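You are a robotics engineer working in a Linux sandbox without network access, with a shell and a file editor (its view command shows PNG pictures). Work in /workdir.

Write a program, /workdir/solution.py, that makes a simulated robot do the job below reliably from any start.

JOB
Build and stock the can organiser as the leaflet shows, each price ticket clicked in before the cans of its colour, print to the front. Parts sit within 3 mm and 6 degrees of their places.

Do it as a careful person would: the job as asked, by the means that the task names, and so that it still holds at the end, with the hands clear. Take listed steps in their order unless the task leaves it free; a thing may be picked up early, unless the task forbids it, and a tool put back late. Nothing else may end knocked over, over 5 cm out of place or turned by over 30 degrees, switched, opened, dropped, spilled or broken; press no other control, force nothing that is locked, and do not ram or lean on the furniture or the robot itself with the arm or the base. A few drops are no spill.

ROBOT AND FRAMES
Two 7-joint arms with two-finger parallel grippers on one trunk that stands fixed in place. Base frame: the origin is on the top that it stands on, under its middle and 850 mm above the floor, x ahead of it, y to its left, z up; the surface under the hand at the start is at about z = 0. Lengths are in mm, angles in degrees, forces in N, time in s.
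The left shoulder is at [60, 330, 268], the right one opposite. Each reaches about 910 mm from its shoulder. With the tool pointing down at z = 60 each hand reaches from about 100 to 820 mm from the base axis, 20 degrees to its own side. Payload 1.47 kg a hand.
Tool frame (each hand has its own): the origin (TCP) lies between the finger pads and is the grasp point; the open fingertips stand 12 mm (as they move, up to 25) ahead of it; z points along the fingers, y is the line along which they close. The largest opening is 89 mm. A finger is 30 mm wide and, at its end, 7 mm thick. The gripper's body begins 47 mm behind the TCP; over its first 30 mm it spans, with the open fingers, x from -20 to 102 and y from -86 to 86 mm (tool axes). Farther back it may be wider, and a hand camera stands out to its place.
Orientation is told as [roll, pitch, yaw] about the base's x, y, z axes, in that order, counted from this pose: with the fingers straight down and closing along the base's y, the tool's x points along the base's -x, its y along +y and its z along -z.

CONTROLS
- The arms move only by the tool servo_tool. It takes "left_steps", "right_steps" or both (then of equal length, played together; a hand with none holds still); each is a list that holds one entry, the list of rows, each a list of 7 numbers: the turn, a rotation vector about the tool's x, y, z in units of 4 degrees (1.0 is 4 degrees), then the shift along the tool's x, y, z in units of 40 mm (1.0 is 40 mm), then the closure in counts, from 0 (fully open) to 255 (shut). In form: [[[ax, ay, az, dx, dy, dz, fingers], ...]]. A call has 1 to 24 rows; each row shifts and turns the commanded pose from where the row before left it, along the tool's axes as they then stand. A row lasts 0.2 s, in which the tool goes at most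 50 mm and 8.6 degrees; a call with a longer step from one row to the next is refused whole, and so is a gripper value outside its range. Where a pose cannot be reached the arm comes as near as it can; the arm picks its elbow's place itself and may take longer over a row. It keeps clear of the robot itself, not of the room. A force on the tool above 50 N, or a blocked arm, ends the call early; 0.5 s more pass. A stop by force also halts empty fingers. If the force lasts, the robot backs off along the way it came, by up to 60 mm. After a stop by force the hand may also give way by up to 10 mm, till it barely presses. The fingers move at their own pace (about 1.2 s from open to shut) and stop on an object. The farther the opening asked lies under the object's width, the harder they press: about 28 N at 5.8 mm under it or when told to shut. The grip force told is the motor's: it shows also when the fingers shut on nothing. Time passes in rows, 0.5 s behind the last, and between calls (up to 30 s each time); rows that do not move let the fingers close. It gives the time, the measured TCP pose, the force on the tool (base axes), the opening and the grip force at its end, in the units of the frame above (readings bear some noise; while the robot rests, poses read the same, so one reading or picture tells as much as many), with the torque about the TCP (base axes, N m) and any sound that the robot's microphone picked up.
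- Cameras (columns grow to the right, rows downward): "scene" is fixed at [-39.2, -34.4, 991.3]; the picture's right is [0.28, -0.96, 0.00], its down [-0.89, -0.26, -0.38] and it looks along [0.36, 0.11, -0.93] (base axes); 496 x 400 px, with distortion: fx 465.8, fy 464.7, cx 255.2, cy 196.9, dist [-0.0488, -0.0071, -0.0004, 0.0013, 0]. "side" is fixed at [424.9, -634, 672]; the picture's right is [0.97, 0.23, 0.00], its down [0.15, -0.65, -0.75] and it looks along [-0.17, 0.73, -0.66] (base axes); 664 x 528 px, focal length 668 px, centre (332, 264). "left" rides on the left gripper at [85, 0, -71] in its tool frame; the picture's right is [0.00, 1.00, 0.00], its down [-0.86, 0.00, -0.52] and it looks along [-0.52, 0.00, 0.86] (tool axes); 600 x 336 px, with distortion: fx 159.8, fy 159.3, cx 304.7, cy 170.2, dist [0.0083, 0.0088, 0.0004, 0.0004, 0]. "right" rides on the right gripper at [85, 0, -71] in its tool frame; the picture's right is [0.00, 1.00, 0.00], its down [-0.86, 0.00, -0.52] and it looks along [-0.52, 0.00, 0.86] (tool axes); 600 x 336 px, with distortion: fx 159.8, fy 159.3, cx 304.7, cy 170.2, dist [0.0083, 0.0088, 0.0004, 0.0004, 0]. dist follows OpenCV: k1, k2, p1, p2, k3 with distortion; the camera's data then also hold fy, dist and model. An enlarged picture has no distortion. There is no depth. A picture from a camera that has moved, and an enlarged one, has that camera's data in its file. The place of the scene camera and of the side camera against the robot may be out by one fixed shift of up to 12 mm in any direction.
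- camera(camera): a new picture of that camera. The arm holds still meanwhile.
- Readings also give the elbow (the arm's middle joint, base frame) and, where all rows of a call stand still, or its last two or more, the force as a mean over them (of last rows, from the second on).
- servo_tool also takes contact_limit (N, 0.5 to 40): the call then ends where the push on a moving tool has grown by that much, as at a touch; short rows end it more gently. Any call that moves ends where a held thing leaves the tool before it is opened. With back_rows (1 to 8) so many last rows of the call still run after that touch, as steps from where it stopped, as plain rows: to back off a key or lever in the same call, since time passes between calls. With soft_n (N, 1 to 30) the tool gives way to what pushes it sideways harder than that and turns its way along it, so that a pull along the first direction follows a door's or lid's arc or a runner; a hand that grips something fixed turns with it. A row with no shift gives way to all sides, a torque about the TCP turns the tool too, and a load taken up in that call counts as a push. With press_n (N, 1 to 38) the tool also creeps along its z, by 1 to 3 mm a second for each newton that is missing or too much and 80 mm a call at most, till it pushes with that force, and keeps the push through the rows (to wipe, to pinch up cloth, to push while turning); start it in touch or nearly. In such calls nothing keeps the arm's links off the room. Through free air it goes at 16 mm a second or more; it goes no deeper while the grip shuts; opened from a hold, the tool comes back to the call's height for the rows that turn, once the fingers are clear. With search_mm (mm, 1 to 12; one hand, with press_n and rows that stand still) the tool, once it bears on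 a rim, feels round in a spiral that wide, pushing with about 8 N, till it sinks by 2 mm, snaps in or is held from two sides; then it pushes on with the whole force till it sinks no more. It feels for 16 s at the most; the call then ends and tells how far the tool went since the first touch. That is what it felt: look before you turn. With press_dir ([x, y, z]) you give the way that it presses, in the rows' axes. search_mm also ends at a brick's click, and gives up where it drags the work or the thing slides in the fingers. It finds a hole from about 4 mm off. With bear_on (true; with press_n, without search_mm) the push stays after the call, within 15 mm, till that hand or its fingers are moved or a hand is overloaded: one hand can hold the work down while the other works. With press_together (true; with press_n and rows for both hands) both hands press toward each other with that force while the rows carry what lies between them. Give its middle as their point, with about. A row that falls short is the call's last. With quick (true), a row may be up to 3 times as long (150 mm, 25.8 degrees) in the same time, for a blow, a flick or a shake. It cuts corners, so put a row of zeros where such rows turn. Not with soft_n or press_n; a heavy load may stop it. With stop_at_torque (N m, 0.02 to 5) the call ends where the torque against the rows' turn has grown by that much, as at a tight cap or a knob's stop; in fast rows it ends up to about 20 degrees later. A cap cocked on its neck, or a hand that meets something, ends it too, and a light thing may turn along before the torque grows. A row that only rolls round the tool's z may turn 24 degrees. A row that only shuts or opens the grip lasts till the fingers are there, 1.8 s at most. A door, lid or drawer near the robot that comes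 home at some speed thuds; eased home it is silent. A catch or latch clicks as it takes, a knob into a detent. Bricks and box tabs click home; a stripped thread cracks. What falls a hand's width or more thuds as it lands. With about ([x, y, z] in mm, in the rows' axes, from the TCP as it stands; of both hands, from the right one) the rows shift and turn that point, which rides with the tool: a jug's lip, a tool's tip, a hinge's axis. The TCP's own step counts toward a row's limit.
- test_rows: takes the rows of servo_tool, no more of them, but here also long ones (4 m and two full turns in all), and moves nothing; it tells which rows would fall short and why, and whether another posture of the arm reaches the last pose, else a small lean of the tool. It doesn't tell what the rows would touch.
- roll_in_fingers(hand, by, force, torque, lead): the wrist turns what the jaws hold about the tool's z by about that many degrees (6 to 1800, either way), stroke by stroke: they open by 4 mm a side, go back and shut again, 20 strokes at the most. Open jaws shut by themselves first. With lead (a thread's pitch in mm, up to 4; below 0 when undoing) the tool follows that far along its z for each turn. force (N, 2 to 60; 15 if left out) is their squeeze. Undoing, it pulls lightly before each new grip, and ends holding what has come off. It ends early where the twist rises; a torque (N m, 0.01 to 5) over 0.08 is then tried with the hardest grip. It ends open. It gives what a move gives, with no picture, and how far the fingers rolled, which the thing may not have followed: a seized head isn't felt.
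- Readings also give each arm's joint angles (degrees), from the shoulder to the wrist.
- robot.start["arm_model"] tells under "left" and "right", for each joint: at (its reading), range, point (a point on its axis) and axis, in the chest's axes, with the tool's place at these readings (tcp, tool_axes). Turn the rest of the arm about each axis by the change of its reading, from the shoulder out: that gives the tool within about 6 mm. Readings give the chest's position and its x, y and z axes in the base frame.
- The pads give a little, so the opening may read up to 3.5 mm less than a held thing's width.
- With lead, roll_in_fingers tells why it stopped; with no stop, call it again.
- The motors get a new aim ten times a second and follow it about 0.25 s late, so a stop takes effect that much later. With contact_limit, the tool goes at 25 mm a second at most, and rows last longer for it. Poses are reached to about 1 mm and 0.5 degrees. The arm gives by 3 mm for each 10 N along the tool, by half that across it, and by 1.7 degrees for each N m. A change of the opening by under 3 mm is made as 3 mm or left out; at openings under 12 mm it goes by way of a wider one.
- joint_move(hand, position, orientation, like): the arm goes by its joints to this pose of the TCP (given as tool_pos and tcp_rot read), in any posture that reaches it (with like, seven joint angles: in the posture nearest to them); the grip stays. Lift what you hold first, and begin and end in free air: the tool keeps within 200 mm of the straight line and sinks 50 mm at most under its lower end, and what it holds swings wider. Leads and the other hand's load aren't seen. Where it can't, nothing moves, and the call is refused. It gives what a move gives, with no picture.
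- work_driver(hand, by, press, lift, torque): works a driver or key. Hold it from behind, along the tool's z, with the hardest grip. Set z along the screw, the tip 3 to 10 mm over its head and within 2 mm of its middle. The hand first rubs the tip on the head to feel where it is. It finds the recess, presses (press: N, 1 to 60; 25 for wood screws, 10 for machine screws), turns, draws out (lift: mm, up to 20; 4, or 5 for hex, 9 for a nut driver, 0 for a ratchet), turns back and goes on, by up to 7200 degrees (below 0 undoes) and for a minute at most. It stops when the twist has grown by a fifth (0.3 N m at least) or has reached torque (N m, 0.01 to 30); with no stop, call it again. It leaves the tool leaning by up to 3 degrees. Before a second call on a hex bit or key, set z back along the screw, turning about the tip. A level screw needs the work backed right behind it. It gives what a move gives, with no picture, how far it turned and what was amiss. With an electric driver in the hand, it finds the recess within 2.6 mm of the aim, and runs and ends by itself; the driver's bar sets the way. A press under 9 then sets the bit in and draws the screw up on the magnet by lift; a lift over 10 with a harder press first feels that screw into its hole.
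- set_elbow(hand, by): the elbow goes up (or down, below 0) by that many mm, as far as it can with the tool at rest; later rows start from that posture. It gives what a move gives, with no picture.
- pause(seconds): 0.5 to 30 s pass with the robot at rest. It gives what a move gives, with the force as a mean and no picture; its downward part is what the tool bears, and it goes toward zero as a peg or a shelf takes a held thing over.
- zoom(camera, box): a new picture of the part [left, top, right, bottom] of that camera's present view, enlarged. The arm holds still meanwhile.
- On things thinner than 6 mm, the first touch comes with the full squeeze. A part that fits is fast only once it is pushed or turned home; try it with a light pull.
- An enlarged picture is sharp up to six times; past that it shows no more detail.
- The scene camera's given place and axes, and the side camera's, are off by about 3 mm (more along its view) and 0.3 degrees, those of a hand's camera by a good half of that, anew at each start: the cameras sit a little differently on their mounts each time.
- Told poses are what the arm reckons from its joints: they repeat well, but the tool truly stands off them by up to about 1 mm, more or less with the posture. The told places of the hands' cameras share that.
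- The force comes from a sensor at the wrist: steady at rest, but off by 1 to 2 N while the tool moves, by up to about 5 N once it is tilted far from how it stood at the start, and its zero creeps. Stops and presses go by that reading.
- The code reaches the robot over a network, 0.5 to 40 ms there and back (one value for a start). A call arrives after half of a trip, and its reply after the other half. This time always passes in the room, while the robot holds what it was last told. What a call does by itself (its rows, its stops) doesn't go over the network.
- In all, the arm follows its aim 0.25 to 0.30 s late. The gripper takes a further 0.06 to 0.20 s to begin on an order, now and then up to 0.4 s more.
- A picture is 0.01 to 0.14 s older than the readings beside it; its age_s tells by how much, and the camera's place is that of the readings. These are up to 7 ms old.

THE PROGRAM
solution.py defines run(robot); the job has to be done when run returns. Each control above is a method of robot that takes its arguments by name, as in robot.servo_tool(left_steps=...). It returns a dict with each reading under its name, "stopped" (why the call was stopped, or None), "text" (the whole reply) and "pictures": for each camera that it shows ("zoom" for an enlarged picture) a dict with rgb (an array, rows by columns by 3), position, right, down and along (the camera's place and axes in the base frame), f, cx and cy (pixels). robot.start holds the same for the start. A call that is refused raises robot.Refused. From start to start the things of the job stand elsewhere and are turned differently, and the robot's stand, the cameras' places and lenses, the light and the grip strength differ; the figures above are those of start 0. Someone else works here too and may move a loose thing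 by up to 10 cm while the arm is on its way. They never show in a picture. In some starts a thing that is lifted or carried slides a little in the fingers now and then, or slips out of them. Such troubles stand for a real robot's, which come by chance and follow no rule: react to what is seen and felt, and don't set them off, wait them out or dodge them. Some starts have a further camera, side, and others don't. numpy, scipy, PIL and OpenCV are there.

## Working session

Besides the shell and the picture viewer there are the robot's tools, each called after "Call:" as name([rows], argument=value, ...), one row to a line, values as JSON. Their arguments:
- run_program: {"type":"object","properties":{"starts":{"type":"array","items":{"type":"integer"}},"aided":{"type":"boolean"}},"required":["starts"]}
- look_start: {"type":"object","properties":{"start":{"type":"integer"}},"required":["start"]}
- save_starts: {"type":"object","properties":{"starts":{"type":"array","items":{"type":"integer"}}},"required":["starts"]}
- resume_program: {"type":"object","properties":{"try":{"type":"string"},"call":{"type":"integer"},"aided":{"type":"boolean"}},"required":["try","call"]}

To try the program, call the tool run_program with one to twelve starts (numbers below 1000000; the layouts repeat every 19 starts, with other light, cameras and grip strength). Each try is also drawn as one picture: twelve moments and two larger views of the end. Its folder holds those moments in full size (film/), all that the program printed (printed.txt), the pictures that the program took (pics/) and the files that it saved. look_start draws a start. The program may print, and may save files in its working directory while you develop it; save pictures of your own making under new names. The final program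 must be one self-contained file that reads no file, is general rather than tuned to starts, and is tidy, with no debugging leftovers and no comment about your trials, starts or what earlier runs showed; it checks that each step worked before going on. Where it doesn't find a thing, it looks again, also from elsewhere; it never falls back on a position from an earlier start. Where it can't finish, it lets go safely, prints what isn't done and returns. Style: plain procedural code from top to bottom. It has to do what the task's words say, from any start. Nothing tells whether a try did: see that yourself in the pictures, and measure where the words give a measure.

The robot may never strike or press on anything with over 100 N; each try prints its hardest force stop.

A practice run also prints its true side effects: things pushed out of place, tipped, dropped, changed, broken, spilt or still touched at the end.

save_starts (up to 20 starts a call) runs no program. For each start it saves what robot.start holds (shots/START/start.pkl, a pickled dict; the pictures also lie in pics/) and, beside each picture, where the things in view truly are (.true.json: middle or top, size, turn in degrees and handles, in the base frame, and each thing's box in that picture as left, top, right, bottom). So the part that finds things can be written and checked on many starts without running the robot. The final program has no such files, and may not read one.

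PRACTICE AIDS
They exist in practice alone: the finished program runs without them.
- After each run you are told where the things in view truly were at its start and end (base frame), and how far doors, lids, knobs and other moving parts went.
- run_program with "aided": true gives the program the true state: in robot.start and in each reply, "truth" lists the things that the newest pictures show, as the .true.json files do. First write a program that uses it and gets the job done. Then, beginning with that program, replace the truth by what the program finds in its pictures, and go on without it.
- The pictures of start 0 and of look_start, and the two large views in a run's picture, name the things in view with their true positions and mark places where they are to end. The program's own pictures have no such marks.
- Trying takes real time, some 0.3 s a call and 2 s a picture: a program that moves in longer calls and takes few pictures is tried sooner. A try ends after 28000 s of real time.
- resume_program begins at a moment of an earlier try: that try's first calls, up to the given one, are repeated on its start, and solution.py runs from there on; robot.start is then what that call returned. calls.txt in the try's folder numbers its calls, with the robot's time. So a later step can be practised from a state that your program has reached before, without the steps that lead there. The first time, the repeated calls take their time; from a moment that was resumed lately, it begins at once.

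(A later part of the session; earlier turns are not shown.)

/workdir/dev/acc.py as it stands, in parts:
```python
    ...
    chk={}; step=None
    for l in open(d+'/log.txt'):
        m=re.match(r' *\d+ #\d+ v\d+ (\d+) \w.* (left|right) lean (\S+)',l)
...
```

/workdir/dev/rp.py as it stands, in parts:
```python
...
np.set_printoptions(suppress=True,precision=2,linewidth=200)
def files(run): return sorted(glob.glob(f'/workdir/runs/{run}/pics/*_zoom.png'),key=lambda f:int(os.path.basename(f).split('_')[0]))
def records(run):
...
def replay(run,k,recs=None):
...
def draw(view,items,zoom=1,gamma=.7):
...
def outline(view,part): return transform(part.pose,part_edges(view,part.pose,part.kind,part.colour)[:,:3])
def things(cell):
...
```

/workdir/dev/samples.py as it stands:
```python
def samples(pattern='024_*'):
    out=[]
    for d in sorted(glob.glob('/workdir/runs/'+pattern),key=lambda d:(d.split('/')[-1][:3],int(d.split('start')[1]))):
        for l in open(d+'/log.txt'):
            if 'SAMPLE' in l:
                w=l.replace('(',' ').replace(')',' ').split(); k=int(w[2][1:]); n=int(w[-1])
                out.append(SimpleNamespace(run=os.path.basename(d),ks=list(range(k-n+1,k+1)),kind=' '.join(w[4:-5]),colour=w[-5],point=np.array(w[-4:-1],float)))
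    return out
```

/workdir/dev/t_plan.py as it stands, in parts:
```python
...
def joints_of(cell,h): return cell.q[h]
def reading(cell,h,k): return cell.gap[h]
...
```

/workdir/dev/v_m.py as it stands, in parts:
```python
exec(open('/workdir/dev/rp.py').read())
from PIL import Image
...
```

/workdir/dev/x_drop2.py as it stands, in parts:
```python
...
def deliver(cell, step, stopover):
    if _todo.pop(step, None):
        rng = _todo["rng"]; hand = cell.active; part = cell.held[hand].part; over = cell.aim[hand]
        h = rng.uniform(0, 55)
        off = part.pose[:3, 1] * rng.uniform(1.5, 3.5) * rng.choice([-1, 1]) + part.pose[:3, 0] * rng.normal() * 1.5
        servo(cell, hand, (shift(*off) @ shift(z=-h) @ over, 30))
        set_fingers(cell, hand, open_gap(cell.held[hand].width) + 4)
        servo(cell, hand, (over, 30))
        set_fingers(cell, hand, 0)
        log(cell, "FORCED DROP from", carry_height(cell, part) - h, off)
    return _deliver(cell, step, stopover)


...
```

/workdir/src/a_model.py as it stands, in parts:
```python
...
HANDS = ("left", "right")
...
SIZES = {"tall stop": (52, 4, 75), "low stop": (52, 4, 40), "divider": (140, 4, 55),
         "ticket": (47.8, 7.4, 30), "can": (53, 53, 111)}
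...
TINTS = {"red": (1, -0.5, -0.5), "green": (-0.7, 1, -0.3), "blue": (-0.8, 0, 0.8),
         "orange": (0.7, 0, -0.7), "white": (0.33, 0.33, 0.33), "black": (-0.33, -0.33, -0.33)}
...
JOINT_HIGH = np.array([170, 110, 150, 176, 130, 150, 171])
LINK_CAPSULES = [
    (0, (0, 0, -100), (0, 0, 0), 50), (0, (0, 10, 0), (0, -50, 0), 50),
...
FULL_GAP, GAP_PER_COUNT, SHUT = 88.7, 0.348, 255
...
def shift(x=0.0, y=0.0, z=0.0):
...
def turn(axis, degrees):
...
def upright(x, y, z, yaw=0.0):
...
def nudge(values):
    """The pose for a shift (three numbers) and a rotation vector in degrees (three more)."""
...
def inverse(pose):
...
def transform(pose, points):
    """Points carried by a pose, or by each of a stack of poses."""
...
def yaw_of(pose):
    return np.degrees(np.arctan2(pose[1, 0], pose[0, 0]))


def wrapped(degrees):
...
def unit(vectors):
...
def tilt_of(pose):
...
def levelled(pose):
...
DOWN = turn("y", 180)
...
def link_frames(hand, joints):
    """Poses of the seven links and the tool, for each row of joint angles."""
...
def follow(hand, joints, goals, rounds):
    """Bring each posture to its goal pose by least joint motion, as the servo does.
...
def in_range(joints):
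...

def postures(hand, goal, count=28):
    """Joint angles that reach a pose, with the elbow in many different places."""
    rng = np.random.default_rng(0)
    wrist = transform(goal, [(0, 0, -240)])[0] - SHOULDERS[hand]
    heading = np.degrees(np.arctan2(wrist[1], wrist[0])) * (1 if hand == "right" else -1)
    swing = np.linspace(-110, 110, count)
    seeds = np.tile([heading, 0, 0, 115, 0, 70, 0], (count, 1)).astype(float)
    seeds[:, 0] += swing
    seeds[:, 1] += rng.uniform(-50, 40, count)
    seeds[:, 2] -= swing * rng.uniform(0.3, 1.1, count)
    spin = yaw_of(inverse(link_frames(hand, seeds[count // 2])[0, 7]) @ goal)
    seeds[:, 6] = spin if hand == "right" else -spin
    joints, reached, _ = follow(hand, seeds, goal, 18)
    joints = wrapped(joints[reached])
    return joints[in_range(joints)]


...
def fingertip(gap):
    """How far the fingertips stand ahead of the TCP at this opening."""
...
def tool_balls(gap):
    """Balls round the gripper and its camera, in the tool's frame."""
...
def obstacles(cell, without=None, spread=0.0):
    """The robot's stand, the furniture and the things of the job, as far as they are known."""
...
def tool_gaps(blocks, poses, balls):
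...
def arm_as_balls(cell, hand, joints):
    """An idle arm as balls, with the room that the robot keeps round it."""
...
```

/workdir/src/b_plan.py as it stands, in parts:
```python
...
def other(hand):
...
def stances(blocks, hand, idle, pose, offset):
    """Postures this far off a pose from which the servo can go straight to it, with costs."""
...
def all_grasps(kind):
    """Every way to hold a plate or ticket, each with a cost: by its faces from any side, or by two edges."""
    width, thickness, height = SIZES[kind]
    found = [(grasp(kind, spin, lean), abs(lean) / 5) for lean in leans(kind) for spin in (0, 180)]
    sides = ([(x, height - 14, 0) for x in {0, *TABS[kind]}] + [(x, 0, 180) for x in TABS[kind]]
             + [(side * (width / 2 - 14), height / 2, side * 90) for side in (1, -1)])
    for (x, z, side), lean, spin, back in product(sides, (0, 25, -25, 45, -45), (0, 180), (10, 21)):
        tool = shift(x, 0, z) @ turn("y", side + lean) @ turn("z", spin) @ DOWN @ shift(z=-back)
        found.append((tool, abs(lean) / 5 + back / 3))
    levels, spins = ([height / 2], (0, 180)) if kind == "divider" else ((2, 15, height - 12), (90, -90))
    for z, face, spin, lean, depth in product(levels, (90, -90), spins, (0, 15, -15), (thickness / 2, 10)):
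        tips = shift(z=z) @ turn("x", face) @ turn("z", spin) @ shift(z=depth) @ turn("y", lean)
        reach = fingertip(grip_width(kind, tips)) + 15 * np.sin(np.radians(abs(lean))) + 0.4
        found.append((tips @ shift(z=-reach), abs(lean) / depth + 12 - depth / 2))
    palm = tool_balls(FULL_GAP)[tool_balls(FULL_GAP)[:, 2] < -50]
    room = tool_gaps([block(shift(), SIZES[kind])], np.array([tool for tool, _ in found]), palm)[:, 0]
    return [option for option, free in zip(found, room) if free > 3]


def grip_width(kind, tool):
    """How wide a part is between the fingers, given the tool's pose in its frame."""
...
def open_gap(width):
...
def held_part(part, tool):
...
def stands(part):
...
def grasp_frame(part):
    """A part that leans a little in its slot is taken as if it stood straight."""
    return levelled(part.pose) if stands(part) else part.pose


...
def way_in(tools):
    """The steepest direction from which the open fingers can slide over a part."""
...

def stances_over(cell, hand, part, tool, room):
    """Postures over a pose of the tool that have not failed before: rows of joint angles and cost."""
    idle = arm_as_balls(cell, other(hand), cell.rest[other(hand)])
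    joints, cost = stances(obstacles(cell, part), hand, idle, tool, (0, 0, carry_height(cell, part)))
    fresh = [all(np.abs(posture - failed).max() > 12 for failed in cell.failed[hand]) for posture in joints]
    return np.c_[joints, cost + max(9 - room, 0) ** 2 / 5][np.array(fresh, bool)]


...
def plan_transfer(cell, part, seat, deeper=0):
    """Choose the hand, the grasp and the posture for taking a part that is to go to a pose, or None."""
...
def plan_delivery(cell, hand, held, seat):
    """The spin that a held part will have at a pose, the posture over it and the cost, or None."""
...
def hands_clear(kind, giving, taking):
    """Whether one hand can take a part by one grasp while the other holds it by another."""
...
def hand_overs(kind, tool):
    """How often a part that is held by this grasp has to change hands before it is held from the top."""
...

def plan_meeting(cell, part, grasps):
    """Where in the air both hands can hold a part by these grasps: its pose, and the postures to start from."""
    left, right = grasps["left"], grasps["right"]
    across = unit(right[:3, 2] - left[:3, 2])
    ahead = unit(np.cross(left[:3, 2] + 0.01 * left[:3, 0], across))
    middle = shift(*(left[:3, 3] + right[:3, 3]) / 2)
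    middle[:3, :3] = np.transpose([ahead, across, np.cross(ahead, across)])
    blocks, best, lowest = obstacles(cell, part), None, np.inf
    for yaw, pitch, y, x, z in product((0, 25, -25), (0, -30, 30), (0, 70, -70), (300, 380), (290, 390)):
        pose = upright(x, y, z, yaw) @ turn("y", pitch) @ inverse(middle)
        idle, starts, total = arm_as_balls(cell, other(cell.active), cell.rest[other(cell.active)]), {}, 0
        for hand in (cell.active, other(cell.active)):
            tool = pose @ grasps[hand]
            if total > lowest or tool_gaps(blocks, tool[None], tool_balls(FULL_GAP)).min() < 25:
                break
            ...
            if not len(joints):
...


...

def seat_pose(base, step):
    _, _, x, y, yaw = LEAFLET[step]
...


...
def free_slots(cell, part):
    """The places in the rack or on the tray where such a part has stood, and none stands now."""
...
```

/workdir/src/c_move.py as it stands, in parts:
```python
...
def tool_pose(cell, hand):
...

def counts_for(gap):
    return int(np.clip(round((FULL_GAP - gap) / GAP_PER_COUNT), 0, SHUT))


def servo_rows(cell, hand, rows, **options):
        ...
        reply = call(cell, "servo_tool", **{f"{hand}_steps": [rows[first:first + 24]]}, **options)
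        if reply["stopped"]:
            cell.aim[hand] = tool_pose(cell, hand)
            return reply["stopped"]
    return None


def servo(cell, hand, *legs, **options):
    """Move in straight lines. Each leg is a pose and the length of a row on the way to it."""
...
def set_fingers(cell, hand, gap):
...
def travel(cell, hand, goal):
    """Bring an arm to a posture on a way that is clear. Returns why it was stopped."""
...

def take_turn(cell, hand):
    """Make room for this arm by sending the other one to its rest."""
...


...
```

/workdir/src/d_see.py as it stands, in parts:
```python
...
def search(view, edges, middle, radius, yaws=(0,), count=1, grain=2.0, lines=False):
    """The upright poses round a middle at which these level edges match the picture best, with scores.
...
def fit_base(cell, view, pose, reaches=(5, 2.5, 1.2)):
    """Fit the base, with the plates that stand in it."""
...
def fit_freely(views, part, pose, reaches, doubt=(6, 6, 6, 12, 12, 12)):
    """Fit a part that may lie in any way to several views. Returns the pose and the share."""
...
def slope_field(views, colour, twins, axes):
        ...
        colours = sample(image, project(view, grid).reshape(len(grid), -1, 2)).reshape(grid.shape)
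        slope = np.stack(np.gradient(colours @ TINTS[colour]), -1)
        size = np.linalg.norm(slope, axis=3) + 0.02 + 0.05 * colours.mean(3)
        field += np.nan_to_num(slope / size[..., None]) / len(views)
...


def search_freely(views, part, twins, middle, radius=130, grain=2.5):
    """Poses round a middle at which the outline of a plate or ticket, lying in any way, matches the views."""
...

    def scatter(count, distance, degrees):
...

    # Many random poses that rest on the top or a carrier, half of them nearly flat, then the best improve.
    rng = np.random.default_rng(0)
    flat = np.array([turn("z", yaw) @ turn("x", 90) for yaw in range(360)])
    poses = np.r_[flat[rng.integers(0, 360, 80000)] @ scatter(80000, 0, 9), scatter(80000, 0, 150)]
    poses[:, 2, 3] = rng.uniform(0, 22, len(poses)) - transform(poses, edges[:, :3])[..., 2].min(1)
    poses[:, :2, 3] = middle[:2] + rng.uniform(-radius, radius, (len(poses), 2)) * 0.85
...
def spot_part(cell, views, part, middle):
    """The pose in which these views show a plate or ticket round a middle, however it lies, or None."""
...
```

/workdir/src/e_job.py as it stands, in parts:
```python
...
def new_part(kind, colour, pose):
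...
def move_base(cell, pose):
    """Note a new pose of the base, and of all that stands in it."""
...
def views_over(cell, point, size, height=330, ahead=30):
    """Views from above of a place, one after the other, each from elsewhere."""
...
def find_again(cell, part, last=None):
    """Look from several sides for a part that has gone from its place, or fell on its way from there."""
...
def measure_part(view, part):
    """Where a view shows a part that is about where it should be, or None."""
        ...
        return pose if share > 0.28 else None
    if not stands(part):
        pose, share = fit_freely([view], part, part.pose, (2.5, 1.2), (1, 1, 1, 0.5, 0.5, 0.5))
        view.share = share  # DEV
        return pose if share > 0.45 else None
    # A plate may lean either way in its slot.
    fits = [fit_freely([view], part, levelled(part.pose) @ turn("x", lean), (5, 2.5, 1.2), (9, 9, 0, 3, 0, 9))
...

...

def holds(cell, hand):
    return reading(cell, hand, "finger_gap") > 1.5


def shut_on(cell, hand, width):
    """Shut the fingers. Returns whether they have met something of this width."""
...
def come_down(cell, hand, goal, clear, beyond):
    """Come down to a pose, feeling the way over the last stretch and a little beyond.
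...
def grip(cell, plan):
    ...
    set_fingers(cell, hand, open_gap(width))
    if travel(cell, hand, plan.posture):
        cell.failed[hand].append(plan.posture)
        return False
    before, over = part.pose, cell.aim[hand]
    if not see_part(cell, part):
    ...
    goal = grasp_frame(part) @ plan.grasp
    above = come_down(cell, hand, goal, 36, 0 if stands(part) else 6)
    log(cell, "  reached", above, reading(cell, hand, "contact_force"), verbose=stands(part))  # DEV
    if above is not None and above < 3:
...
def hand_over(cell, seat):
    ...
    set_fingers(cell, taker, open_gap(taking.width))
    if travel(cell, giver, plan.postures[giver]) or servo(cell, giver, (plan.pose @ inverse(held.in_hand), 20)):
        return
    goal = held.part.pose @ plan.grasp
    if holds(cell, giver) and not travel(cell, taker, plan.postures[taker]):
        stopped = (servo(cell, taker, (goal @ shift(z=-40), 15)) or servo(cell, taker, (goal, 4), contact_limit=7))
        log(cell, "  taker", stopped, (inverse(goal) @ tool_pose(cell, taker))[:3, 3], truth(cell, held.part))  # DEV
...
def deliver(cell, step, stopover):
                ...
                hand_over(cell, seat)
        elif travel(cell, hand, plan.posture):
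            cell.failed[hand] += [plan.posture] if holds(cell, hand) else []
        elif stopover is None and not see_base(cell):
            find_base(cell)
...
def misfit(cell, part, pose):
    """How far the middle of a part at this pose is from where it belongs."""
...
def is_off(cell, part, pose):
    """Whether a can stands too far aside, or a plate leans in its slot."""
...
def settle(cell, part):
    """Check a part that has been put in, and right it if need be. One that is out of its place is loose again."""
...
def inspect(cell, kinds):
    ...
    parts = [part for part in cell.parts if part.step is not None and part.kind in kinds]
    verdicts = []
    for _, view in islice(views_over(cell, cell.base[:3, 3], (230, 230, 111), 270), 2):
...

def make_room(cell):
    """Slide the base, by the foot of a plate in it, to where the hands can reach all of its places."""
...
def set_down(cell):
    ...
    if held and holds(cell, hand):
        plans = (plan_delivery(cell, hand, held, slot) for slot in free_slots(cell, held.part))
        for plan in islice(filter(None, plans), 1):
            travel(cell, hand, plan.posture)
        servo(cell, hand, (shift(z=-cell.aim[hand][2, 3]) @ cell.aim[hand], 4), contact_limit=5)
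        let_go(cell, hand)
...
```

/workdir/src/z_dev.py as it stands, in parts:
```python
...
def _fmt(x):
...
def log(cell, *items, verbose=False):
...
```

View /workdir/v/a.png

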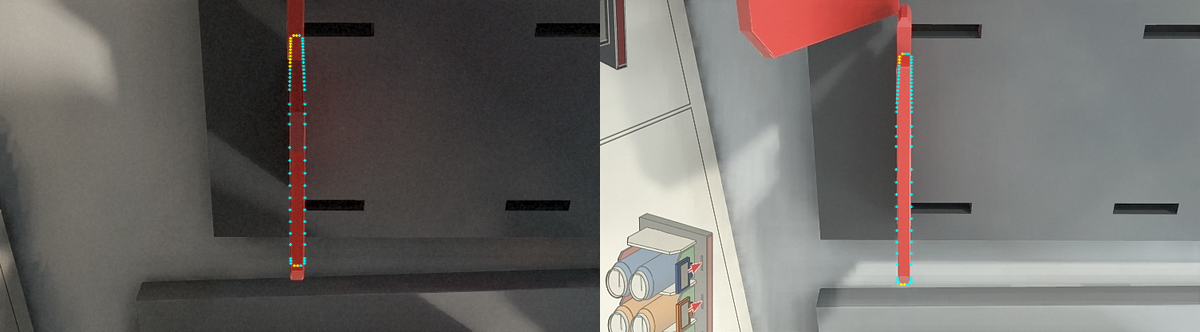

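```bash
cd /workdir && python3 - <<'E'
def sub(f,a,b,n=1):
    s=open(f).read(); assert s.count(a)>=1,(f,a[:60]); open(f,'w').write(s.replace(a,b))
A,B,C,D,E=['src/%s.py'%x for x in ('a_model','b_plan','c_move','d_see','e_job')]
sub(A,"np.arctan2(pose[1, 0], pose[0, 0])","np.arctan2(pose[..., 1, 0], pose[..., 0, 0])")
sub(A,'''def postures(hand, goal, count=28):
    """Joint angles that reach a pose, with the elbow in many different places."""
''','''def reach(hand, seeds, goals):
    """Postures near the seeds that reach the goals, and whether they do so within the joints' ranges."""
    spins = yaw_of(inverse(link_frames(hand, seeds)[:, 7]) @ goals)
    seeds = seeds + np.outer(spins if hand == "right" else -spins, np.eye(7)[6])
    joints, reached, _ = follow(hand, seeds, goals, 18)
    return wrapped(joints), reached & in_range(wrapped(joints))


def postures(hand, goal, count=28):
    """Joint angles that reach a pose, with the elbow in many different places."""
''')
sub(A,'''    spin = yaw_of(inverse(link_frames(hand, seeds[count // 2])[0, 7]) @ goal)
    seeds[:, 6] = spin if hand == "right" else -spin
    joints, reached, _ = follow(hand, seeds, goal, 18)
    joints = wrapped(joints[reached])
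    return joints[in_range(joints)]
''','''    joints, reached = reach(hand, seeds, goal)
    return joints[reached]
''')
sub(A,'''LINK_CAPSULES = [''','''# A posture in which the arm is at ease, and how far each joint may be from it where the hands meet.
EASY_JOINTS = np.array([35, -5, -15, 110, 0, 70, 0])
EASY_SPAN = np.array([75, 45, 80, 48, 100, 52, 160])
LINK_CAPSULES = [''')
sub(B,'''    """A part that leans a little in its slot is taken as if it stood straight."""
    return levelled(part.pose) if stands(part) else part.pose
''','''    """A part that nearly stands straight, or nearly lies flat, is taken as if it did so exactly."""
    if stands(part):
        return levelled(part.pose)
    slant = np.degrees(np.cross(part.pose[:3, 1], (0, 0, np.sign(part.pose[2, 1]))))
    middle = shift(*transform(part.pose, [(0, 0, SIZES[part.kind][2] / 2)])[0])
    return middle @ nudge([0, 0, 0, *slant * (np.linalg.norm(slant) < 5)]) @ inverse(middle) @ part.pose
''')
s=open(B).read()
i=s.index('def plan_meeting('); j=s.index('def seat_pose(')
s=s[:i]+'''def strain(joints):
    return np.abs((joints - EASY_JOINTS) / EASY_SPAN).max(1)


def plan_meeting(cell, part, grasps):
    """Where in the air both hands can hold a part by these grasps: its pose, and the postures to start from."""
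    left, right = grasps["left"], grasps["right"]
    across = unit(right[:3, 2] - left[:3, 2])
    ahead = unit(np.cross(left[:3, 2] + 0.01 * left[:3, 0], across))
    middle = shift(*(left[:3, 3] + right[:3, 3]) / 2)
    middle[:3, :3] = np.transpose([ahead, across, np.cross(ahead, across)])
    rng = np.random.default_rng(0)
    draws = rng.uniform((300, -130, 270, -45, -65, -50), (450, 130, 430, 45, 65, 50), (1200, 6))
    poses = np.array([nudge(draw) for draw in draws]) @ inverse(middle)
    blocks, strains = obstacles(cell, part), np.zeros(len(poses))
    for hand in HANDS:
        tools = poses @ grasps[hand]
        joints, reached = reach(hand, np.tile(EASY_JOINTS, (len(poses), 1)), tools @ shift(z=-35))
        free = tool_gaps(blocks, tools, tool_balls(FULL_GAP)).min(1) > 25
        strains = np.maximum(strains, np.where(reached & free, strain(joints), np.inf))
    for pose in poses[np.argsort(strains)[:min(15, np.sum(strains < 1.3))]]:
        idle, starts = arm_as_balls(cell, other(cell.active), cell.rest[other(cell.active)]), {}
        for hand in (cell.active, other(cell.active)):
            tool = pose @ grasps[hand]
            joints, cost = stances(blocks, hand, idle, tool, -70 * tool[:3, 2])
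            usable = (strain(joints) < 1) & untried(cell, hand, joints)
            if not usable.any():
                break
            starts[hand] = joints[usable][np.argmin(cost[usable])]
            idle = arm_as_balls(cell, hand, follow(hand, [starts[hand]], tool, 6)[0][0])
        if len(starts) == 2:
            log(cell, "  meeting", strains.min(), pose, starts["left"], starts["right"])  # DEV
            return pose, starts
    log(cell, "  no meeting", strains.min())  # DEV
    return None


def plan_hand_over(cell, seat):
    """The grasp with which the other hand is to take over the held part, and where they meet, or None."""
    held, taker = cell.held[cell.active], other(cell.active)
    kind, giving, options = held.part.kind, inverse(held.in_hand), []
    for taking, cost in all_grasps(kind) if kind != "can" else ():
        if hands_clear(kind, giving, taking):
            delivery = plan_delivery(cell, taker, held_part(held.part, taking), seat)
            options.append((cost + (delivery.cost if delivery else 60 + 20 * abs(hand_overs(kind, taking) - 1)), taking))
    log(cell, "  hand-over options", len(options), sorted(option[0] for option in options)[:3])  # DEV
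    for _, taking in sorted(options, key=lambda option: option[0])[:20]:
        meeting = plan_meeting(cell, held.part, {cell.active: giving, taker: taking})
        if meeting:
            return SimpleNamespace(grasp=taking, pose=meeting[0], postures=meeting[1])
    return None


'''+s[j:]
open(B,'w').write(s)
sub(B,'''def stances_over(cell, hand, part, tool, room):''','''def untried(cell, hand, joints):
    """Which of these postures are unlike those that have failed."""
    return np.array([all(np.abs(posture - failed).max() > 12 for failed in cell.failed[hand]) for posture in joints], bool)


def stances_over(cell, hand, part, tool, room):''')
sub(B,'''    fresh = [all(np.abs(posture - failed).max() > 12 for failed in cell.failed[hand]) for posture in joints]
    return np.c_[joints, cost + max(9 - room, 0) ** 2 / 5][np.array(fresh, bool)]''','''    return np.c_[joints, cost + max(9 - room, 0) ** 2 / 5][untried(cell, hand, joints)]''')
sub(B,"reach = fingertip(grip_width(kind, tips))","back = fingertip(grip_width(kind, tips))")
sub(B,"tips @ shift(z=-reach)","tips @ shift(z=-back)")
sub(B,"product(levels, (90, -90), spins, (0, 15, -15), (thickness / 2, 10))","product(levels, (90, -90), spins, (0, 15, -15, 35, -35), (thickness / 2, 10))")
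sub(C,'''        if reply["stopped"]:
            return reply["stopped"]
    return None


def take_turn''','''        if reply["stopped"] or np.abs(joints_of(cell, hand) - joints)[4:].max() > 60:
            return reply["stopped"] or "the arm took another posture"
    return None


def take_turn''')
sub(D,'''    # Many random poses that rest on the top or a carrier, half of them nearly flat, then the best improve.
    rng = np.random.default_rng(0)
    flat = np.array([turn("z", yaw) @ turn("x", 90) for yaw in range(360)])
    poses = np.r_[flat[rng.integers(0, 360, 80000)] @ scatter(80000, 0, 9), scatter(80000, 0, 150)]
''','''    # Many random poses on the top or a carrier: nearly flat, on a side edge, or anyhow. The best are improved.
    rng = np.random.default_rng(0)
    yaws = np.array([turn("z", yaw) for yaw in range(360)])[rng.integers(0, 360, 70000)]
    poses = np.concatenate([yaws @ lie @ scatter(len(yaws), 0, spread)
                            for lie, spread in ((turn("x", 90), 9), (turn("y", 90), 2), (np.eye(4), 150))])
''')
sub(E,'''    set_fingers(cell, hand, 0)
    log(cell, "  grip", reading(cell, hand, "finger_gap"), reading(cell, hand, "contact_force"), verbose=True)  # DEV
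    return abs(reading(cell, hand, "finger_gap") - width) < (2.5 if width < 9 else 4)
''','''    # The fingertips advance as they close, so they go all the way only once they have met it.
    for gap in (width - 9, 0):
        set_fingers(cell, hand, gap)
        log(cell, "  grip", reading(cell, hand, "finger_gap"), reading(cell, hand, "contact_force"), verbose=True)  # DEV
        if abs(reading(cell, hand, "finger_gap") - width) > (2.5 if width < 9 else 4):
            return False
    return True
''')
sub(E,'''    above = come_down(cell, hand, goal, 36, 0 if stands(part) else 6)
''','''    # To pinch a fallen part by its edges, the fingertips first feel for the ground beside it.
    by_edges = width > 9 and not stands(part)
    above = come_down(cell, hand, goal, 36, 6 * by_edges)
''')
sub(E,'''        if not stands(part):
            # The fingertips may touch the ground, and they advance as they shut.
            advance = fingertip(width) - fingertip(open_gap(width))
            servo(cell, hand, (shift(*way_in(goal) * (advance + 0.5)) @ tool_pose(cell, hand), 3))
''','''        if by_edges:
            servo(cell, hand, (shift(*way_in(goal) * 1.2) @ tool_pose(cell, hand), 3))
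''')
sub(E,'''    if travel(cell, giver, plan.postures[giver]) or servo(cell, giver, (plan.pose @ inverse(held.in_hand), 20)):
        return
    goal = held.part.pose @ plan.grasp
    if holds(cell, giver) and not travel(cell, taker, plan.postures[taker]):
''','''    if not arrive(cell, giver, plan.postures[giver]) or servo(cell, giver, (plan.pose @ inverse(held.in_hand), 20)):
        return
    goal = held.part.pose @ plan.grasp
    if holds(cell, giver) and arrive(cell, taker, plan.postures[taker]):
''')
sub(C,'''def take_turn(cell, hand):''','''def arrive(cell, hand, posture):
    """Travel to a posture, and note it as one to avoid if that fails. Returns whether the arm is there."""
    stopped = travel(cell, hand, posture)
    if stopped and (not cell.held[hand] or holds(cell, hand)):
        cell.failed[hand].append(posture)
    return not stopped


def take_turn(cell, hand):''')
sub(E,'''def holds(cell, hand):
    return reading(cell, hand, "finger_gap") > 1.5


''','')
sub(C,'''def counts_for(gap):''','''def holds(cell, hand):
    return reading(cell, hand, "finger_gap") > 1.5


def counts_for(gap):''')
sub(E,'''    if travel(cell, hand, plan.posture):
        cell.failed[hand].append(plan.posture)
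        return False
''','''    if not arrive(cell, hand, plan.posture):
        return False
''')
sub(E,'''        elif travel(cell, hand, plan.posture):
            cell.failed[hand] += [plan.posture] if holds(cell, hand) else []
''','''        elif not arrive(cell, hand, plan.posture):
            continue
''')
s=open(E).read()
i=s.index('    verdicts = []'); j=s.index('def make_room(')
s=s[:i]+'''    measured = []
    for _, view in islice(views_over(cell, cell.base[:3, 3], (230, 230, 111), 270), 2):
        pose, share = fit_base(cell, view, cell.base)
        if share > 0.45:
            move_base(cell, pose)
            measured.append([measure_part(view, part) for part in parts])
            log(cell, "inspect", share, [pose is not None and (misfit(cell, part, pose) if part.kind == "can" else tilt_of(pose)) for part, pose in zip(parts, measured[-1])])  # DEV
    for part, poses in zip(parts, zip(*measured)):
        poses = [pose for pose in poses if pose is not None]
        if not poses:
            find_again(cell, part, part.pose[:3, 3])
            settle(cell, part)
        elif all(is_off(cell, part, pose) for pose in poses):
            log(cell, "SUSPECT", part.step)  # DEV
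            plan = plan_transfer(cell, part, levelled(part.pose))
            if plan:
                take_turn(cell, plan.hand)
                if arrive(cell, plan.hand, plan.posture):
                    settle(cell, part)


'''+s[j:]
open(E,'w').write(s)
sub(E,'''        plans = (plan_delivery(cell, hand, held, slot) for slot in free_slots(cell, held.part))
        for plan in islice(filter(None, plans), 1):
            travel(cell, hand, plan.posture)
''','''        plans = (plan_delivery(cell, hand, held, slot) for slot in free_slots(cell, held.part))
        over_rack = postures(hand, upright(*cell.anchor[:2] - (0, 130 * (hand == "right")), 230) @ DOWN)
        any(arrive(cell, hand, posture) for posture in [plan.posture for plan in plans if plan] + list(over_rack[:4]))
''')
E
grep -n "reach\b" src/d_see.py | head -5; OMP_NUM_THREADS=1 timeout 570 python3 dev/t_pick.py 3 6 7 10 14 15 16 18 2>&1 | cut -c1-430
```

```text
109:def measure_edges(view, pose, edges, reach):
121:    span = max(reach * scale, 2.0)
160:        return np.r_[np.arcsinh(errors * 8 / reach) * reach / 8 * weights, 0.7 * trial]
162:    for reach in reaches:
163:        measured = [measure_edges(view, fitted, edges_of(view, fitted), reach) for view in views]
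3 start4 tall stop <244.2 435.7 22.3|79.5> tilt 50 | left (fallen 59.2 0 4 8.5 9) cost 22 0s | deliver left 3
6 start4 divider <261.5 214.1 20.2|1.9> tilt 89 | left (fallen 0.00 1 55 9.2 10) cost 22 0s | hand-over options 70 (17.9 17.9 20.6) no meeting 0.40 no meeting 0.59 no meeting 0.39 no meeting 0.56 meeting 0.40 <449.4 13.4 316.1|-23.0> (20.3 -21.1 -1.2 123.5 45.3 64.4 -28.3) (28.3 -23.4 -11.0 122.7 40.7 61.6 3.4) ho 6s deliver right 11
7 start7 tall stop <264.8 280.9 23.0|93.2> tilt 41 | right (fallen 16.0 2 52 3.9 4) cost 39 0s | hand-over options 96 (63.3 63.3 67.0) meeting 0.60 <446.1 19.9 368.1|-3.5> (21.0 -18.4 -12.9 125.4 61.2 72.9 -19.7) (9.3 -24.0 -6.0 135.4 65.7 70.2 66.6) ho 1s hand-over options 116 (2.3 2.3 5.3) meeting 0.80 <411.3 47.2 421.2|-178.2> (-2.7 -10.3 -6.1 139.3 89.6 104.9 115.4) (8.2 -28.2 -5.5 137.2 80.1 79.7 -44.5) ho 3s deliver righ
10 start7 divider <330.9 60.2 20.5|2.8> tilt 90 | left (fallen 0.00 1 55 9.2 9) cost 21 0s | hand-over options 70 (10.6 10.6 13.6) no meeting 0.40 no meeting 0.59 no meeting 0.56 no meeting 0.39 meeting 0.40 <449.4 13.4 316.1|-23.0> (20.3 -21.1 -1.2 123.5 45.3 64.4 -28.3) (28.3 -23.4 -11.0 122.7 40.7 61.6 3.4) ho 7s deliver right 3
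14 start11 ticket <264.0 -228.2 20.9|75.9> tilt 88 | left (fallen 15.0 1 47.8 10.2 9) cost 26 0s | hand-over options 46 (2.1 3.4 3.6) meeting 0.54 <448.7 -6.0 340.0|-3.5> (21.8 -19.1 -6.5 123.9 52.9 65.5 78.4) (17.2 -26.6 -5.0 130.3 53.6 63.1 81.3) ho 3s deliver right 4
15 start11 divider <336.5 128.8 21.1|-3.7> tilt 90 | left (fallen 0.00 1 55 9.7 9) cost 21 0s | hand-over options 70 (13.8 13.8 13.9) no meeting 0.40 no meeting 0.59 meeting 0.40 <449.4 13.4 316.1|-23.0> (20.3 -21.1 -1.2 123.5 45.3 64.4 -28.3) (28.3 -23.4 -11.0 122.7 40.7 61.6 3.4) ho 4s deliver right 3
16 start14 tall stop <259.6 361.5 24.4|57.2> tilt 48 | right (fallen 17.5 2 52 2.0 2) cost 70 0s | hand-over options 50 (63.3 63.3 67.0) meeting 0.62 <387.9 120.3 366.7|-5.0> (-2.9 -19.0 -10.0 126.2 56.8 98.6 -18.4) (36.1 -23.4 -3.4 129.9 63.5 51.3 97.8) ho 1s hand-over options 116 (2.3 2.3 5.3) meeting 0.80 <411.3 47.2 421.2|-178.2> (-2.7 -10.3 -6.1 139.3 89.6 104.9 115.4) (8.2 -28.2 -5.5 137.2 80.1 79.7 -44.5) ho 3s deliver 
18 start14 ticket <167.8 -111.8 16.6|-96.2> tilt 116 | left (fallen 11.8 1 47.8 15.2 33) cost 20 0s | hand-over options 37 (2.0 3.5 3.6) meeting 0.54 <448.2 -35.7 383.3|4.0> (30.4 -13.4 -8.3 109.6 43.0 69.3 -73.1) (8.9 -11.1 -9.8 111.8 56.8 90.0 81.7) ho 2s deliver right 4
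```

```bash
cd /workdir && sed -i 's/def reach(hand/def solve_arm(hand/; s/= reach(hand/= solve_arm(hand/' src/a_model.py src/b_plan.py && cat > dev/t_spot.py <<'E'
exec(open('/workdir/dev/rp.py').read())
from multiprocessing import Pool
import io,contextlib,re
J=[]
for d in sorted(glob.glob('/workdir/runs/'+sys.argv[1])):
    lost=None
    for l in open(d+'/log.txt'):
        m=re.search(r'LOST (.*) (\w+) <(\S+) (\S+) (\S+)\|(\S+)>',l)
        if m: lost=m
        m=re.search(r'v(\d+) spotted',l)
        if m and lost: J.append((os.path.basename(d),int(m.group(1)),lost.group(1),lost.group(2),[float(lost.group(i)) for i in range(3,7)])); lost=None
def one(j):
    run,k,kind,col,p=j; R=records(run); cv=[replay(run,i,R) for i in range(k-3,k+1)]; cell=cv[-1][0]; t0=time.time()
    with contextlib.redirect_stdout(io.StringIO()) as o: spot_part(cell,[v for _,v in cv],new_part(kind,col,upright(*p)),np.r_[p[:2],16])
    return f'{run} {k} {time.time()-t0:.0f}s '+o.getvalue()[8:135]
with Pool(2) as p:
    for r in p.imap(one,J): print(r.strip(),flush=True)
E
OMP_NUM_THREADS=1 timeout 570 python3 dev/t_spot.py '026_*'
```

```text
026_start0 40 9s tall stop red <225.2 259.8 18.9|81.7> 0.92 tilt 90.1 true d(-0.30 -0.10 -0.80) yaw 0 tilt 90 (0.92 0.91 0.90 0.25 0.22 0.19 0.1
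026_start0 59 9s low stop green <122.0 222.2 1.4|100.6> 0.84 tilt 85.7 true d(0.30 0.00 -0.50) yaw 0 tilt 90 (0.84 0.84 0.83 0.83 0.82 0.33 0.19
026_start0 78 12s divider white <353.6 285.6 19.2|0.5> 0.96 tilt 91.9 true d(0.20 -0.10 -0.40) yaw 0 tilt 90 (0.96 0.96 0.96 0.96 0.96 0.94 0.71
026_start0 89 11s divider white <356.9 292.2 19.2|0.0> 0.93 tilt 91.0 true d(0.10 0.30 -0.80) yaw 0 tilt 90 (0.92 0.92 0.92 0.92 0.92 0.92 0.37 0
026_start11 47 8s low stop green <247.5 359.8 18.7|88.4> 0.90 tilt 88.8 true d(-0.50 -0.40 -1.0) yaw 0 tilt 90 (0.90 0.89 0.88 0.88 0.29 0.27 0.2
026_start14 38 11s tall stop red <233.7 408.2 49.0|-0.6> 0.33 tilt 90.2 true d(17.7 -8.7 -6.9) yaw -8 tilt 90 (0.31 0.30 0.30 0.30 0.29 0.26 0.26
026_start14 76 8s low stop green <125.4 280.7 2.2|91.2> 0.90 tilt 86.5 true d(-0.40 -0.00 -1.1) yaw 0 tilt 90 (0.90 0.89 0.89 0.87 0.86 0.35 0.16
026_start15 36 8s low stop green <246.9 592.5 18.3|128.4> 0.97 tilt 89.2 true d(0.40 0.20 -0.50) yaw 0 tilt 90 (0.97 0.95 0.95 0.93 0.43 0.34 0.2
026_start15 59 11s divider white <408.8 545.4 19.5|179.0> 0.96 tilt 90.8 true d(-0.20 -0.80 -1.2) yaw 0 tilt 90 (0.96 0.94 0.94 0.94 0.94 0.94 0.6
026_start15 84 11s ticket orange <254.9 -66.0 21.4|-94.2> 0.88 tilt 96.2  (0.88 0.88 0.88 0.85 0.85 0.84 0.83 0.83 0.73 0.63 0.29 0.28 0.28 0.26 0
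026_start4 36 10s tall stop red <258.4 449.9 18.1|90.2> 0.84 tilt 91.1 true d(-1.9 1.0 0.50) yaw 0 tilt 90 (0.84 0.84 0.80 0.35 0.34 0.31 0.21 0.
026_start4 43 10s tall stop red <261.5 430.9 18.2|92.0> 0.91 tilt 91.5 true d(-2.0 1.0 0.60) yaw 0 tilt 90 (0.91 0.89 0.88 0.84 0.18 0.16 0.16 0.
026_start4 58 8s low stop green <211.6 524.6 42.3|-31.3> 0.83 tilt 90.3 true d(-2.0 0.40 -0.20) yaw 33 tilt 90 (0.83 0.82 0.81 0.58 0.55 0.48 0.
026_start7 37 9s tall stop red <232.2 309.8 18.5|85.5> 0.89 tilt 90.2 true d(-0.60 -0.20 -0.40) yaw 0 tilt 90 (0.89 0.88 0.87 0.27 0.27 0.20 0.1
```

```bash
cd /workdir && cat > dev/t_dbg.py <<'E'
exec(open('/workdir/dev/rp.py').read())
from PIL import Image
run='026_start14'; R=records(run); cv=[replay(run,i,R) for i in range(35,39)]; cell=cv[-1][0]; views=[v for _,v in cv]
for c,v in cv[1:]:
    print([t for t in things(c) if 'tall' in t['name']])
part=new_part('tall stop','red',np.eye(4)); ims=[]
for s in (90,-90):
    part.pose=upright(251.5,374,42,-98+90*0)@turn('y',s)@shift(z=-32.5)
    print(fit_freely(views,part,part.pose,(5,2.5,1.2))[1], fit_freely(views,part,part.pose,(8,5,2.5,1.2))[1])
for p in search_freely(views,part,[q for q in cell.parts if q.colour=='red'],np.array([250.6,285,16])): print(_fmt(p),transform(p,[(0,0,32.5)]),tilt_of(p))
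for v in views: ims.append(draw(v,[(outline(v,part),(0,255,255))],1,.7))
Image.fromarray(np.vstack([np.hstack(ims[:2]),np.hstack(ims[2:])])).save('v/a.png')
E
python3 dev/t_dbg.py
```

```text
[{'name': 'tall stop', 'centre': [396.0, 100.0, 51.0], 'size': [52.0, 4.0, 85.0], 'yaw': -91.0, 'tilt': 0, 'foot_top_z': [8.0, 93.0]}, {'name': 'tall stop', 'centre': [395.0, 35.0, 51.0], 'size': [52.0, 4.0, 85.0], 'yaw': -90.0, 'tilt': 0, 'foot_top_z': [8.0, 93.0]}, {'name': 'tall stop', 'centre': [251.0, 367.0, 42.0], 'size': [52.0, 4.0, 85.0], 'yaw': 171.0, 'tilt': 90, 'foot_top_z': [16.0, 68.0]}]
[{'name': 'tall stop', 'centre': [396.0, 100.0, 51.0], 'size': [52.0, 4.0, 85.0], 'yaw': -91.0, 'tilt': 0, 'foot_top_z': [8.0, 93.0]}, {'name': 'tall stop', 'centre': [395.0, 35.0, 51.0], 'size': [52.0, 4.0, 85.0], 'yaw': -90.0, 'tilt': 0, 'foot_top_z': [8.0, 93.0]}, {'name': 'tall stop', 'centre': [251.0, 367.0, 42.0], 'size': [52.0, 4.0, 85.0], 'yaw': 171.0, 'tilt': 90, 'foot_top_z': [16.0, 68.0]}]
[{'name': 'tall stop', 'centre': [396.0, 100.0, 51.0], 'size': [52.0, 4.0, 85.0], 'yaw': -91.0, 'tilt': 0, 'foot_top_z': [8.0, 93.0]}, {'name': 'tall stop', 'centre': [395.0, 35.0, 51.0], 'size': [52.0, 4.0, 85.0], 'yaw': -90.0, 'tilt': 0, 'foot_top_z': [8.0, 93.0]}, {'name': 'tall stop', 'centre': [251.0, 367.0, 42.0], 'size': [52.0, 4.0, 85.0], 'yaw': 171.0, 'tilt': 90, 'foot_top_z': [16.0, 68.0]}]
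0.5444015444015444 0.6283524904214559
0.8810408921933085 0.8884758364312267
<231.9 323.4 46.4|177.1> [[233.8  355.84  47.28]] 88.4951315421466
<233.5 406.8 43.0|0.4> [[234.46 374.71  47.9 ]] 81.32510456440578
<239.8 394.5 63.3|175.5> [[235.64 364.39  51.82]] 110.67101174382222
<242.1 399.6 64.0|171.6> [[236.99 368.54  55.97]] 104.22141257372401
<236.9 381.3 4.8|-2.4> [[235.63 361.81  30.75]] 37.02401443125601
<240.2 334.2 40.5|-172.4> [[236.03 366.46  39.77]] 91.32406455251169
```

View /workdir/v/a.png

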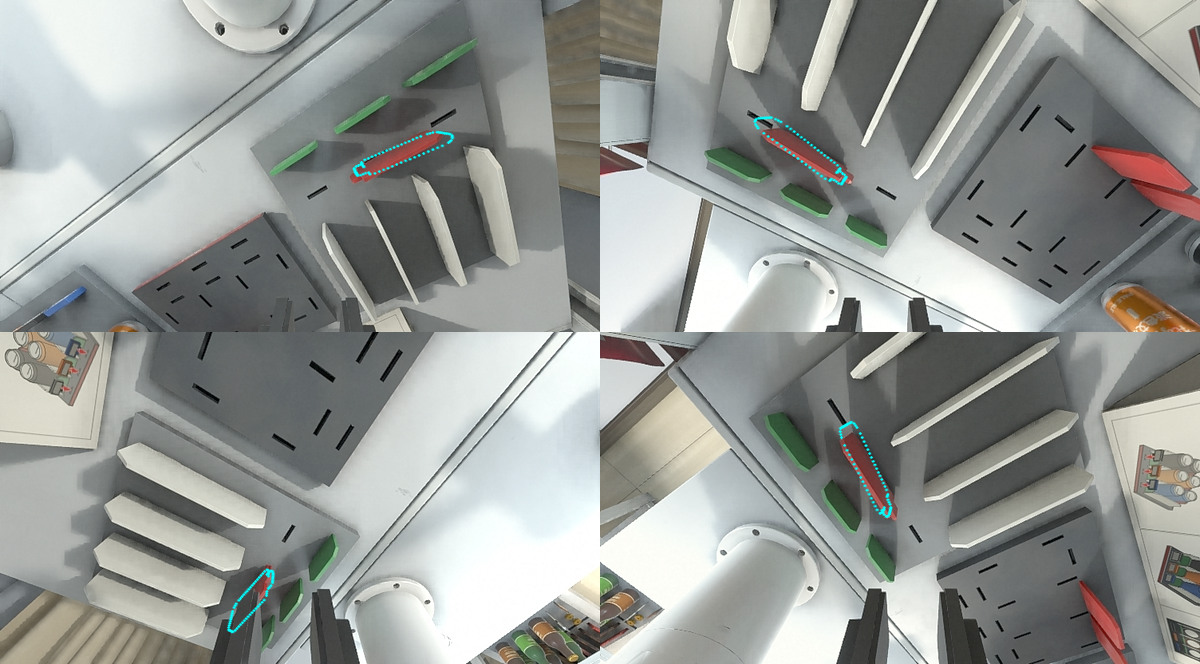

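```bash
cd /workdir && python3 - <<'E'
def sub(f,a,b,n=1):
    s=open(f).read(); assert s.count(a)>=1,(f,a[:60]); open(f,'w').write(s.replace(a,b))
sub('src/d_see.py','''        slope = np.stack(np.gradient(colours @ TINTS[colour]), -1)
''','''        tint = colours @ TINTS[colour]
        slope = np.stack(np.gradient(tint if colour == "black" else np.maximum(tint, 0)), -1)
''')
E
python3 dev/t_dbg.py | tail -6; OMP_NUM_THREADS=1 timeout 570 python3 dev/t_spot.py '026_*' | cut -c1-130;  OMP_NUM_THREADS=1 BLIND=1 timeout 400 python3 dev/t_find.py | cut -c1-130
```

```text
<251.8 335.6 46.8|1.2> [[251.79 368.06  46.82]] 89.89461248664236
<249.9 334.8 39.9|-0.8> [[250.35 367.29  39.9 ]] 90.00376597953846
<240.8 335.1 35.2|-176.4> [[238.26 367.51  36.46]] 87.8215216026466
<244.5 334.3 33.6|-172.4> [[244.54 366.54  29.81]] 96.70183510875923
<252.5 400.7 47.2|41.3> [[252.13 368.33  44.66]] 94.48258002663862
<249.4 332.2 38.9|-39.2> [[249.34 364.34  33.82]] 98.8989915915134
026_start0 40 9s tall stop red <225.2 259.8 18.8|81.7> 0.92 tilt 90.2 true d(-0.30 -0.10 -0.80) yaw 0 tilt 90 (0.92 0.92 0.90 0.25
026_start0 59 8s low stop green <122.0 222.2 1.5|100.6> 0.84 tilt 85.8 true d(0.30 0.00 -0.60) yaw 0 tilt 90 (0.84 0.83 0.82 0.82 
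026_start0 78 12s divider white <353.6 285.6 19.2|0.5> 0.96 tilt 91.9 true d(0.20 -0.10 -0.40) yaw 0 tilt 90 (0.96 0.96 0.96 0.96 
026_start0 89 11s divider white <356.9 292.2 19.2|0.0> 0.93 tilt 91.0 true d(0.10 0.30 -0.80) yaw 0 tilt 90 (0.92 0.92 0.92 0.92 0
026_start11 47 8s low stop green <247.7 359.7 18.5|88.7> 0.91 tilt 90.2 true d(-0.70 -0.40 -0.50) yaw 0 tilt 90 (0.91 0.90 0.89 0.
026_start14 38 10s tall stop red <250.4 334.3 41.9|-49.2> 0.89 tilt 90.1 true d(0.10 0.20 0.20) yaw 40 tilt 90 (0.89 0.88 0.77 0.6
026_start14 76 7s low stop green <125.4 280.7 2.2|91.2> 0.90 tilt 86.5 true d(-0.40 -0.00 -1.1) yaw 0 tilt 90 (0.90 0.89 0.89 0.88
026_start15 36 8s low stop green <246.8 592.5 17.7|128.3> 0.95 tilt 87.7 true d(0.40 0.20 -0.30) yaw 0 tilt 90 (0.95 0.95 0.95 0.9
026_start15 59 11s divider white <408.8 545.4 19.5|179.0> 0.96 tilt 90.8 true d(-0.20 -0.80 -1.2) yaw 0 tilt 90 (0.96 0.94 0.94 0.
026_start15 84 11s ticket orange <254.9 -66.0 21.3|-94.0> 0.89 tilt 95.5  (0.89 0.88 0.88 0.88 0.87 0.85 0.82 0.82 0.82 0.80 0.58 
026_start4 36 8s tall stop red <258.4 449.9 18.1|90.2> 0.83 tilt 91.1 true d(-1.9 1.0 0.50) yaw 0 tilt 90 (0.83 0.83 0.81 0.35 0.3
026_start4 43 9s tall stop red <261.5 430.9 18.3|91.9> 0.90 tilt 91.7 true d(-2.0 1.0 0.60) yaw 0 tilt 90 (0.90 0.89 0.86 0.18 0.1
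026_start4 58 7s low stop green <211.6 524.6 42.3|-35.4> 0.82 tilt 90.3 true d(-2.0 0.40 -0.20) yaw 37 tilt 90 (0.82 0.82 0.79 0.5
026_start7 37 8s tall stop red <232.2 309.8 18.5|85.5> 0.88 tilt 90.3 true d(-0.60 -0.20 -0.40) yaw 0 tilt 90 (0.88 0.88 0.87 0.27
0 10s tall stop red <249.9 306.6 16.8|-90.2> 0.96 tilt 5.5 true d(0.30 0.20 -0.20) yaw 0 tilt 5 (0.96 0.96 0.96 0.94 0.91 0.76 0.6
1 12s divider white <355.8 335.0 16.2|-0.4> 0.99 tilt 0.09 true d(0.20 -0.00 0.30) yaw 0 tilt 0 (0.99 0.99 0.97 0.73 0.63 0.63 0.5
2 11s divider white <294.8 90.6 18.3|0.2> 1.0 tilt 0.41 true d(0.10 0.30 0.20) yaw 0 tilt 0 (1.0 1.0 0.98 0.80 0.65 0.33 0.32 0.29
3 9s tall stop red <244.2 435.6 22.3|79.5> 0.76 tilt 50.3 true d(-1.4 0.60 0.90) yaw 0 tilt 50 (0.76 0.76 0.76 0.74 0.73 0.70 0.23
4 10s divider white <343.6 617.3 19.3|-178.4> 0.86 tilt 107.8 true d(-1.9 0.30 -0.50) yaw 0 tilt 106 (0.86 0.86 0.74 0.71 0.67 0.6
5 11s ticket black <203.1 -6.1 25.8|-91.1> 0.70 tilt 1.8  (0.70 0.53 0.47 0.43 0.36 0.36 0.33 0.32 0.32 0.27 0.27 0.26 0.26 0.23 0
6 11s divider white <261.5 214.1 20.2|1.9> 0.91 tilt 89.4 true d(-0.20 2.3 -0.40) yaw 0 tilt 90 (0.91 0.91 0.91 0.91 0.90 0.49 0.4
7 10s tall stop red <264.9 281.0 23.0|93.0> 0.81 tilt 41.5 true d(0.10 -0.50 0.60) yaw 0 tilt 42 (0.81 0.81 0.81 0.64 0.63 0.62 0.
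8 10s divider white <356.7 448.6 14.7|2.4> 0.98 tilt 0.46 true d(1.3 -1.4 1.8) yaw 0 tilt 0 (0.98 0.68 0.67 0.65 0.55 0.50 0.26 0.
9 11s ticket black <173.7 -169.7 19.7|-90.6> 0.53 tilt 114.9  (0.42 0.41 0.41 0.40 0.39 0.38 0.37 0.35 0.31 0.30 0.29 0.28 0.22 0.
10 10s divider white <330.8 60.2 20.3|2.8> 0.96 tilt 90.0 true d(-0.90 -0.70 -0.30) yaw 0 tilt 90 (0.96 0.96 0.96 0.95 0.94 0.93 0
11 7s low stop green <258.6 166.5 17.6|-86.7> 0.99 tilt 0.52 true d(-0.50 -0.60 0.40) yaw 0 tilt 0 (0.99 0.99 0.99 0.99 0.99 0.99 
12 10s tall stop red <317.5 369.9 18.6|-97.0> 0.86 tilt 90.7 true d(-0.30 -0.90 -0.20) yaw 0 tilt 90 (0.86 0.86 0.86 0.83 0.63 0.5
13 11s divider white <390.2 380.8 19.3|178.7> 0.82 tilt 92.7 true d(-0.70 -0.30 -0.30) yaw 0 tilt 90 (0.82 0.82 0.80 0.79 0.79 0.7
14 12s ticket orange <264.0 -228.3 20.9|76.0> 0.88 tilt 89.0  (0.88 0.87 0.86 0.81 0.79 0.78 0.78 0.78 0.73 0.48 0.46 0.41 0.40 0.
15 11s divider white <336.5 128.8 21.1|-3.7> 0.94 tilt 90.4 true d(-1.0 -0.30 -1.0) yaw 0 tilt 90 (0.94 0.94 0.94 0.94 0.93 0.93 0
16 10s tall stop red <259.6 361.7 24.0|56.7> 0.91 tilt 48.6 true d(-0.30 -0.90 0.50) yaw 0 tilt 49 (0.91 0.90 0.88 0.87 0.59 0.59 
17 12s divider white <355.5 385.4 16.1|0.1> 0.99 tilt 0.17 true d(0.40 -0.50 0.40) yaw 0 tilt 0 (0.99 0.99 0.96 0.92 0.67 0.62 0.4
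18 9s ticket blue <167.8 -111.9 16.6|-96.3> 0.73 tilt 116.9  (0.73 0.73 0.72 0.72 0.71 0.69 0.49 0.49 0.47 0.46 0.44 0.44 0.20 0.1
19 12s divider white <343.0 134.7 18.4|-0.4> 1.0 tilt 0.20 true d(-0.00 -0.60 0.10) yaw 0 tilt 0 (1.0 1.0 0.86 0.70 0.68 0.63 0.31
20 10s tall stop red <295.6 438.5 15.8|91.5> 0.89 tilt 5.2 true d(-0.50 -0.90 0.90) yaw 0 tilt 5 (0.89 0.88 0.88 0.86 0.79 0.67 0.
21 8s divider white <399.7 625.6 18.4|179.8> 0.94 tilt 106.0 true d(0.10 -0.20 -1.2) yaw 0 tilt 106 (0.94 0.94 0.94 0.83 0.68 0.66
22 10s ticket black <250.0 6.1 15.2|-94.6> 0.70 tilt 1.3  (0.70 0.48 0.31 0.30 0.28 0.28 0.27 0.24 0.24 0.23 0.23 0.20 0.20 0.20 0
23 12s divider white <368.5 226.1 27.6|-1.0> 0.85 tilt 0.30 true d(-0.60 -0.20 0.90) yaw 0 tilt 0 (0.85 0.85 0.85 0.79 0.50 0.35 0
```

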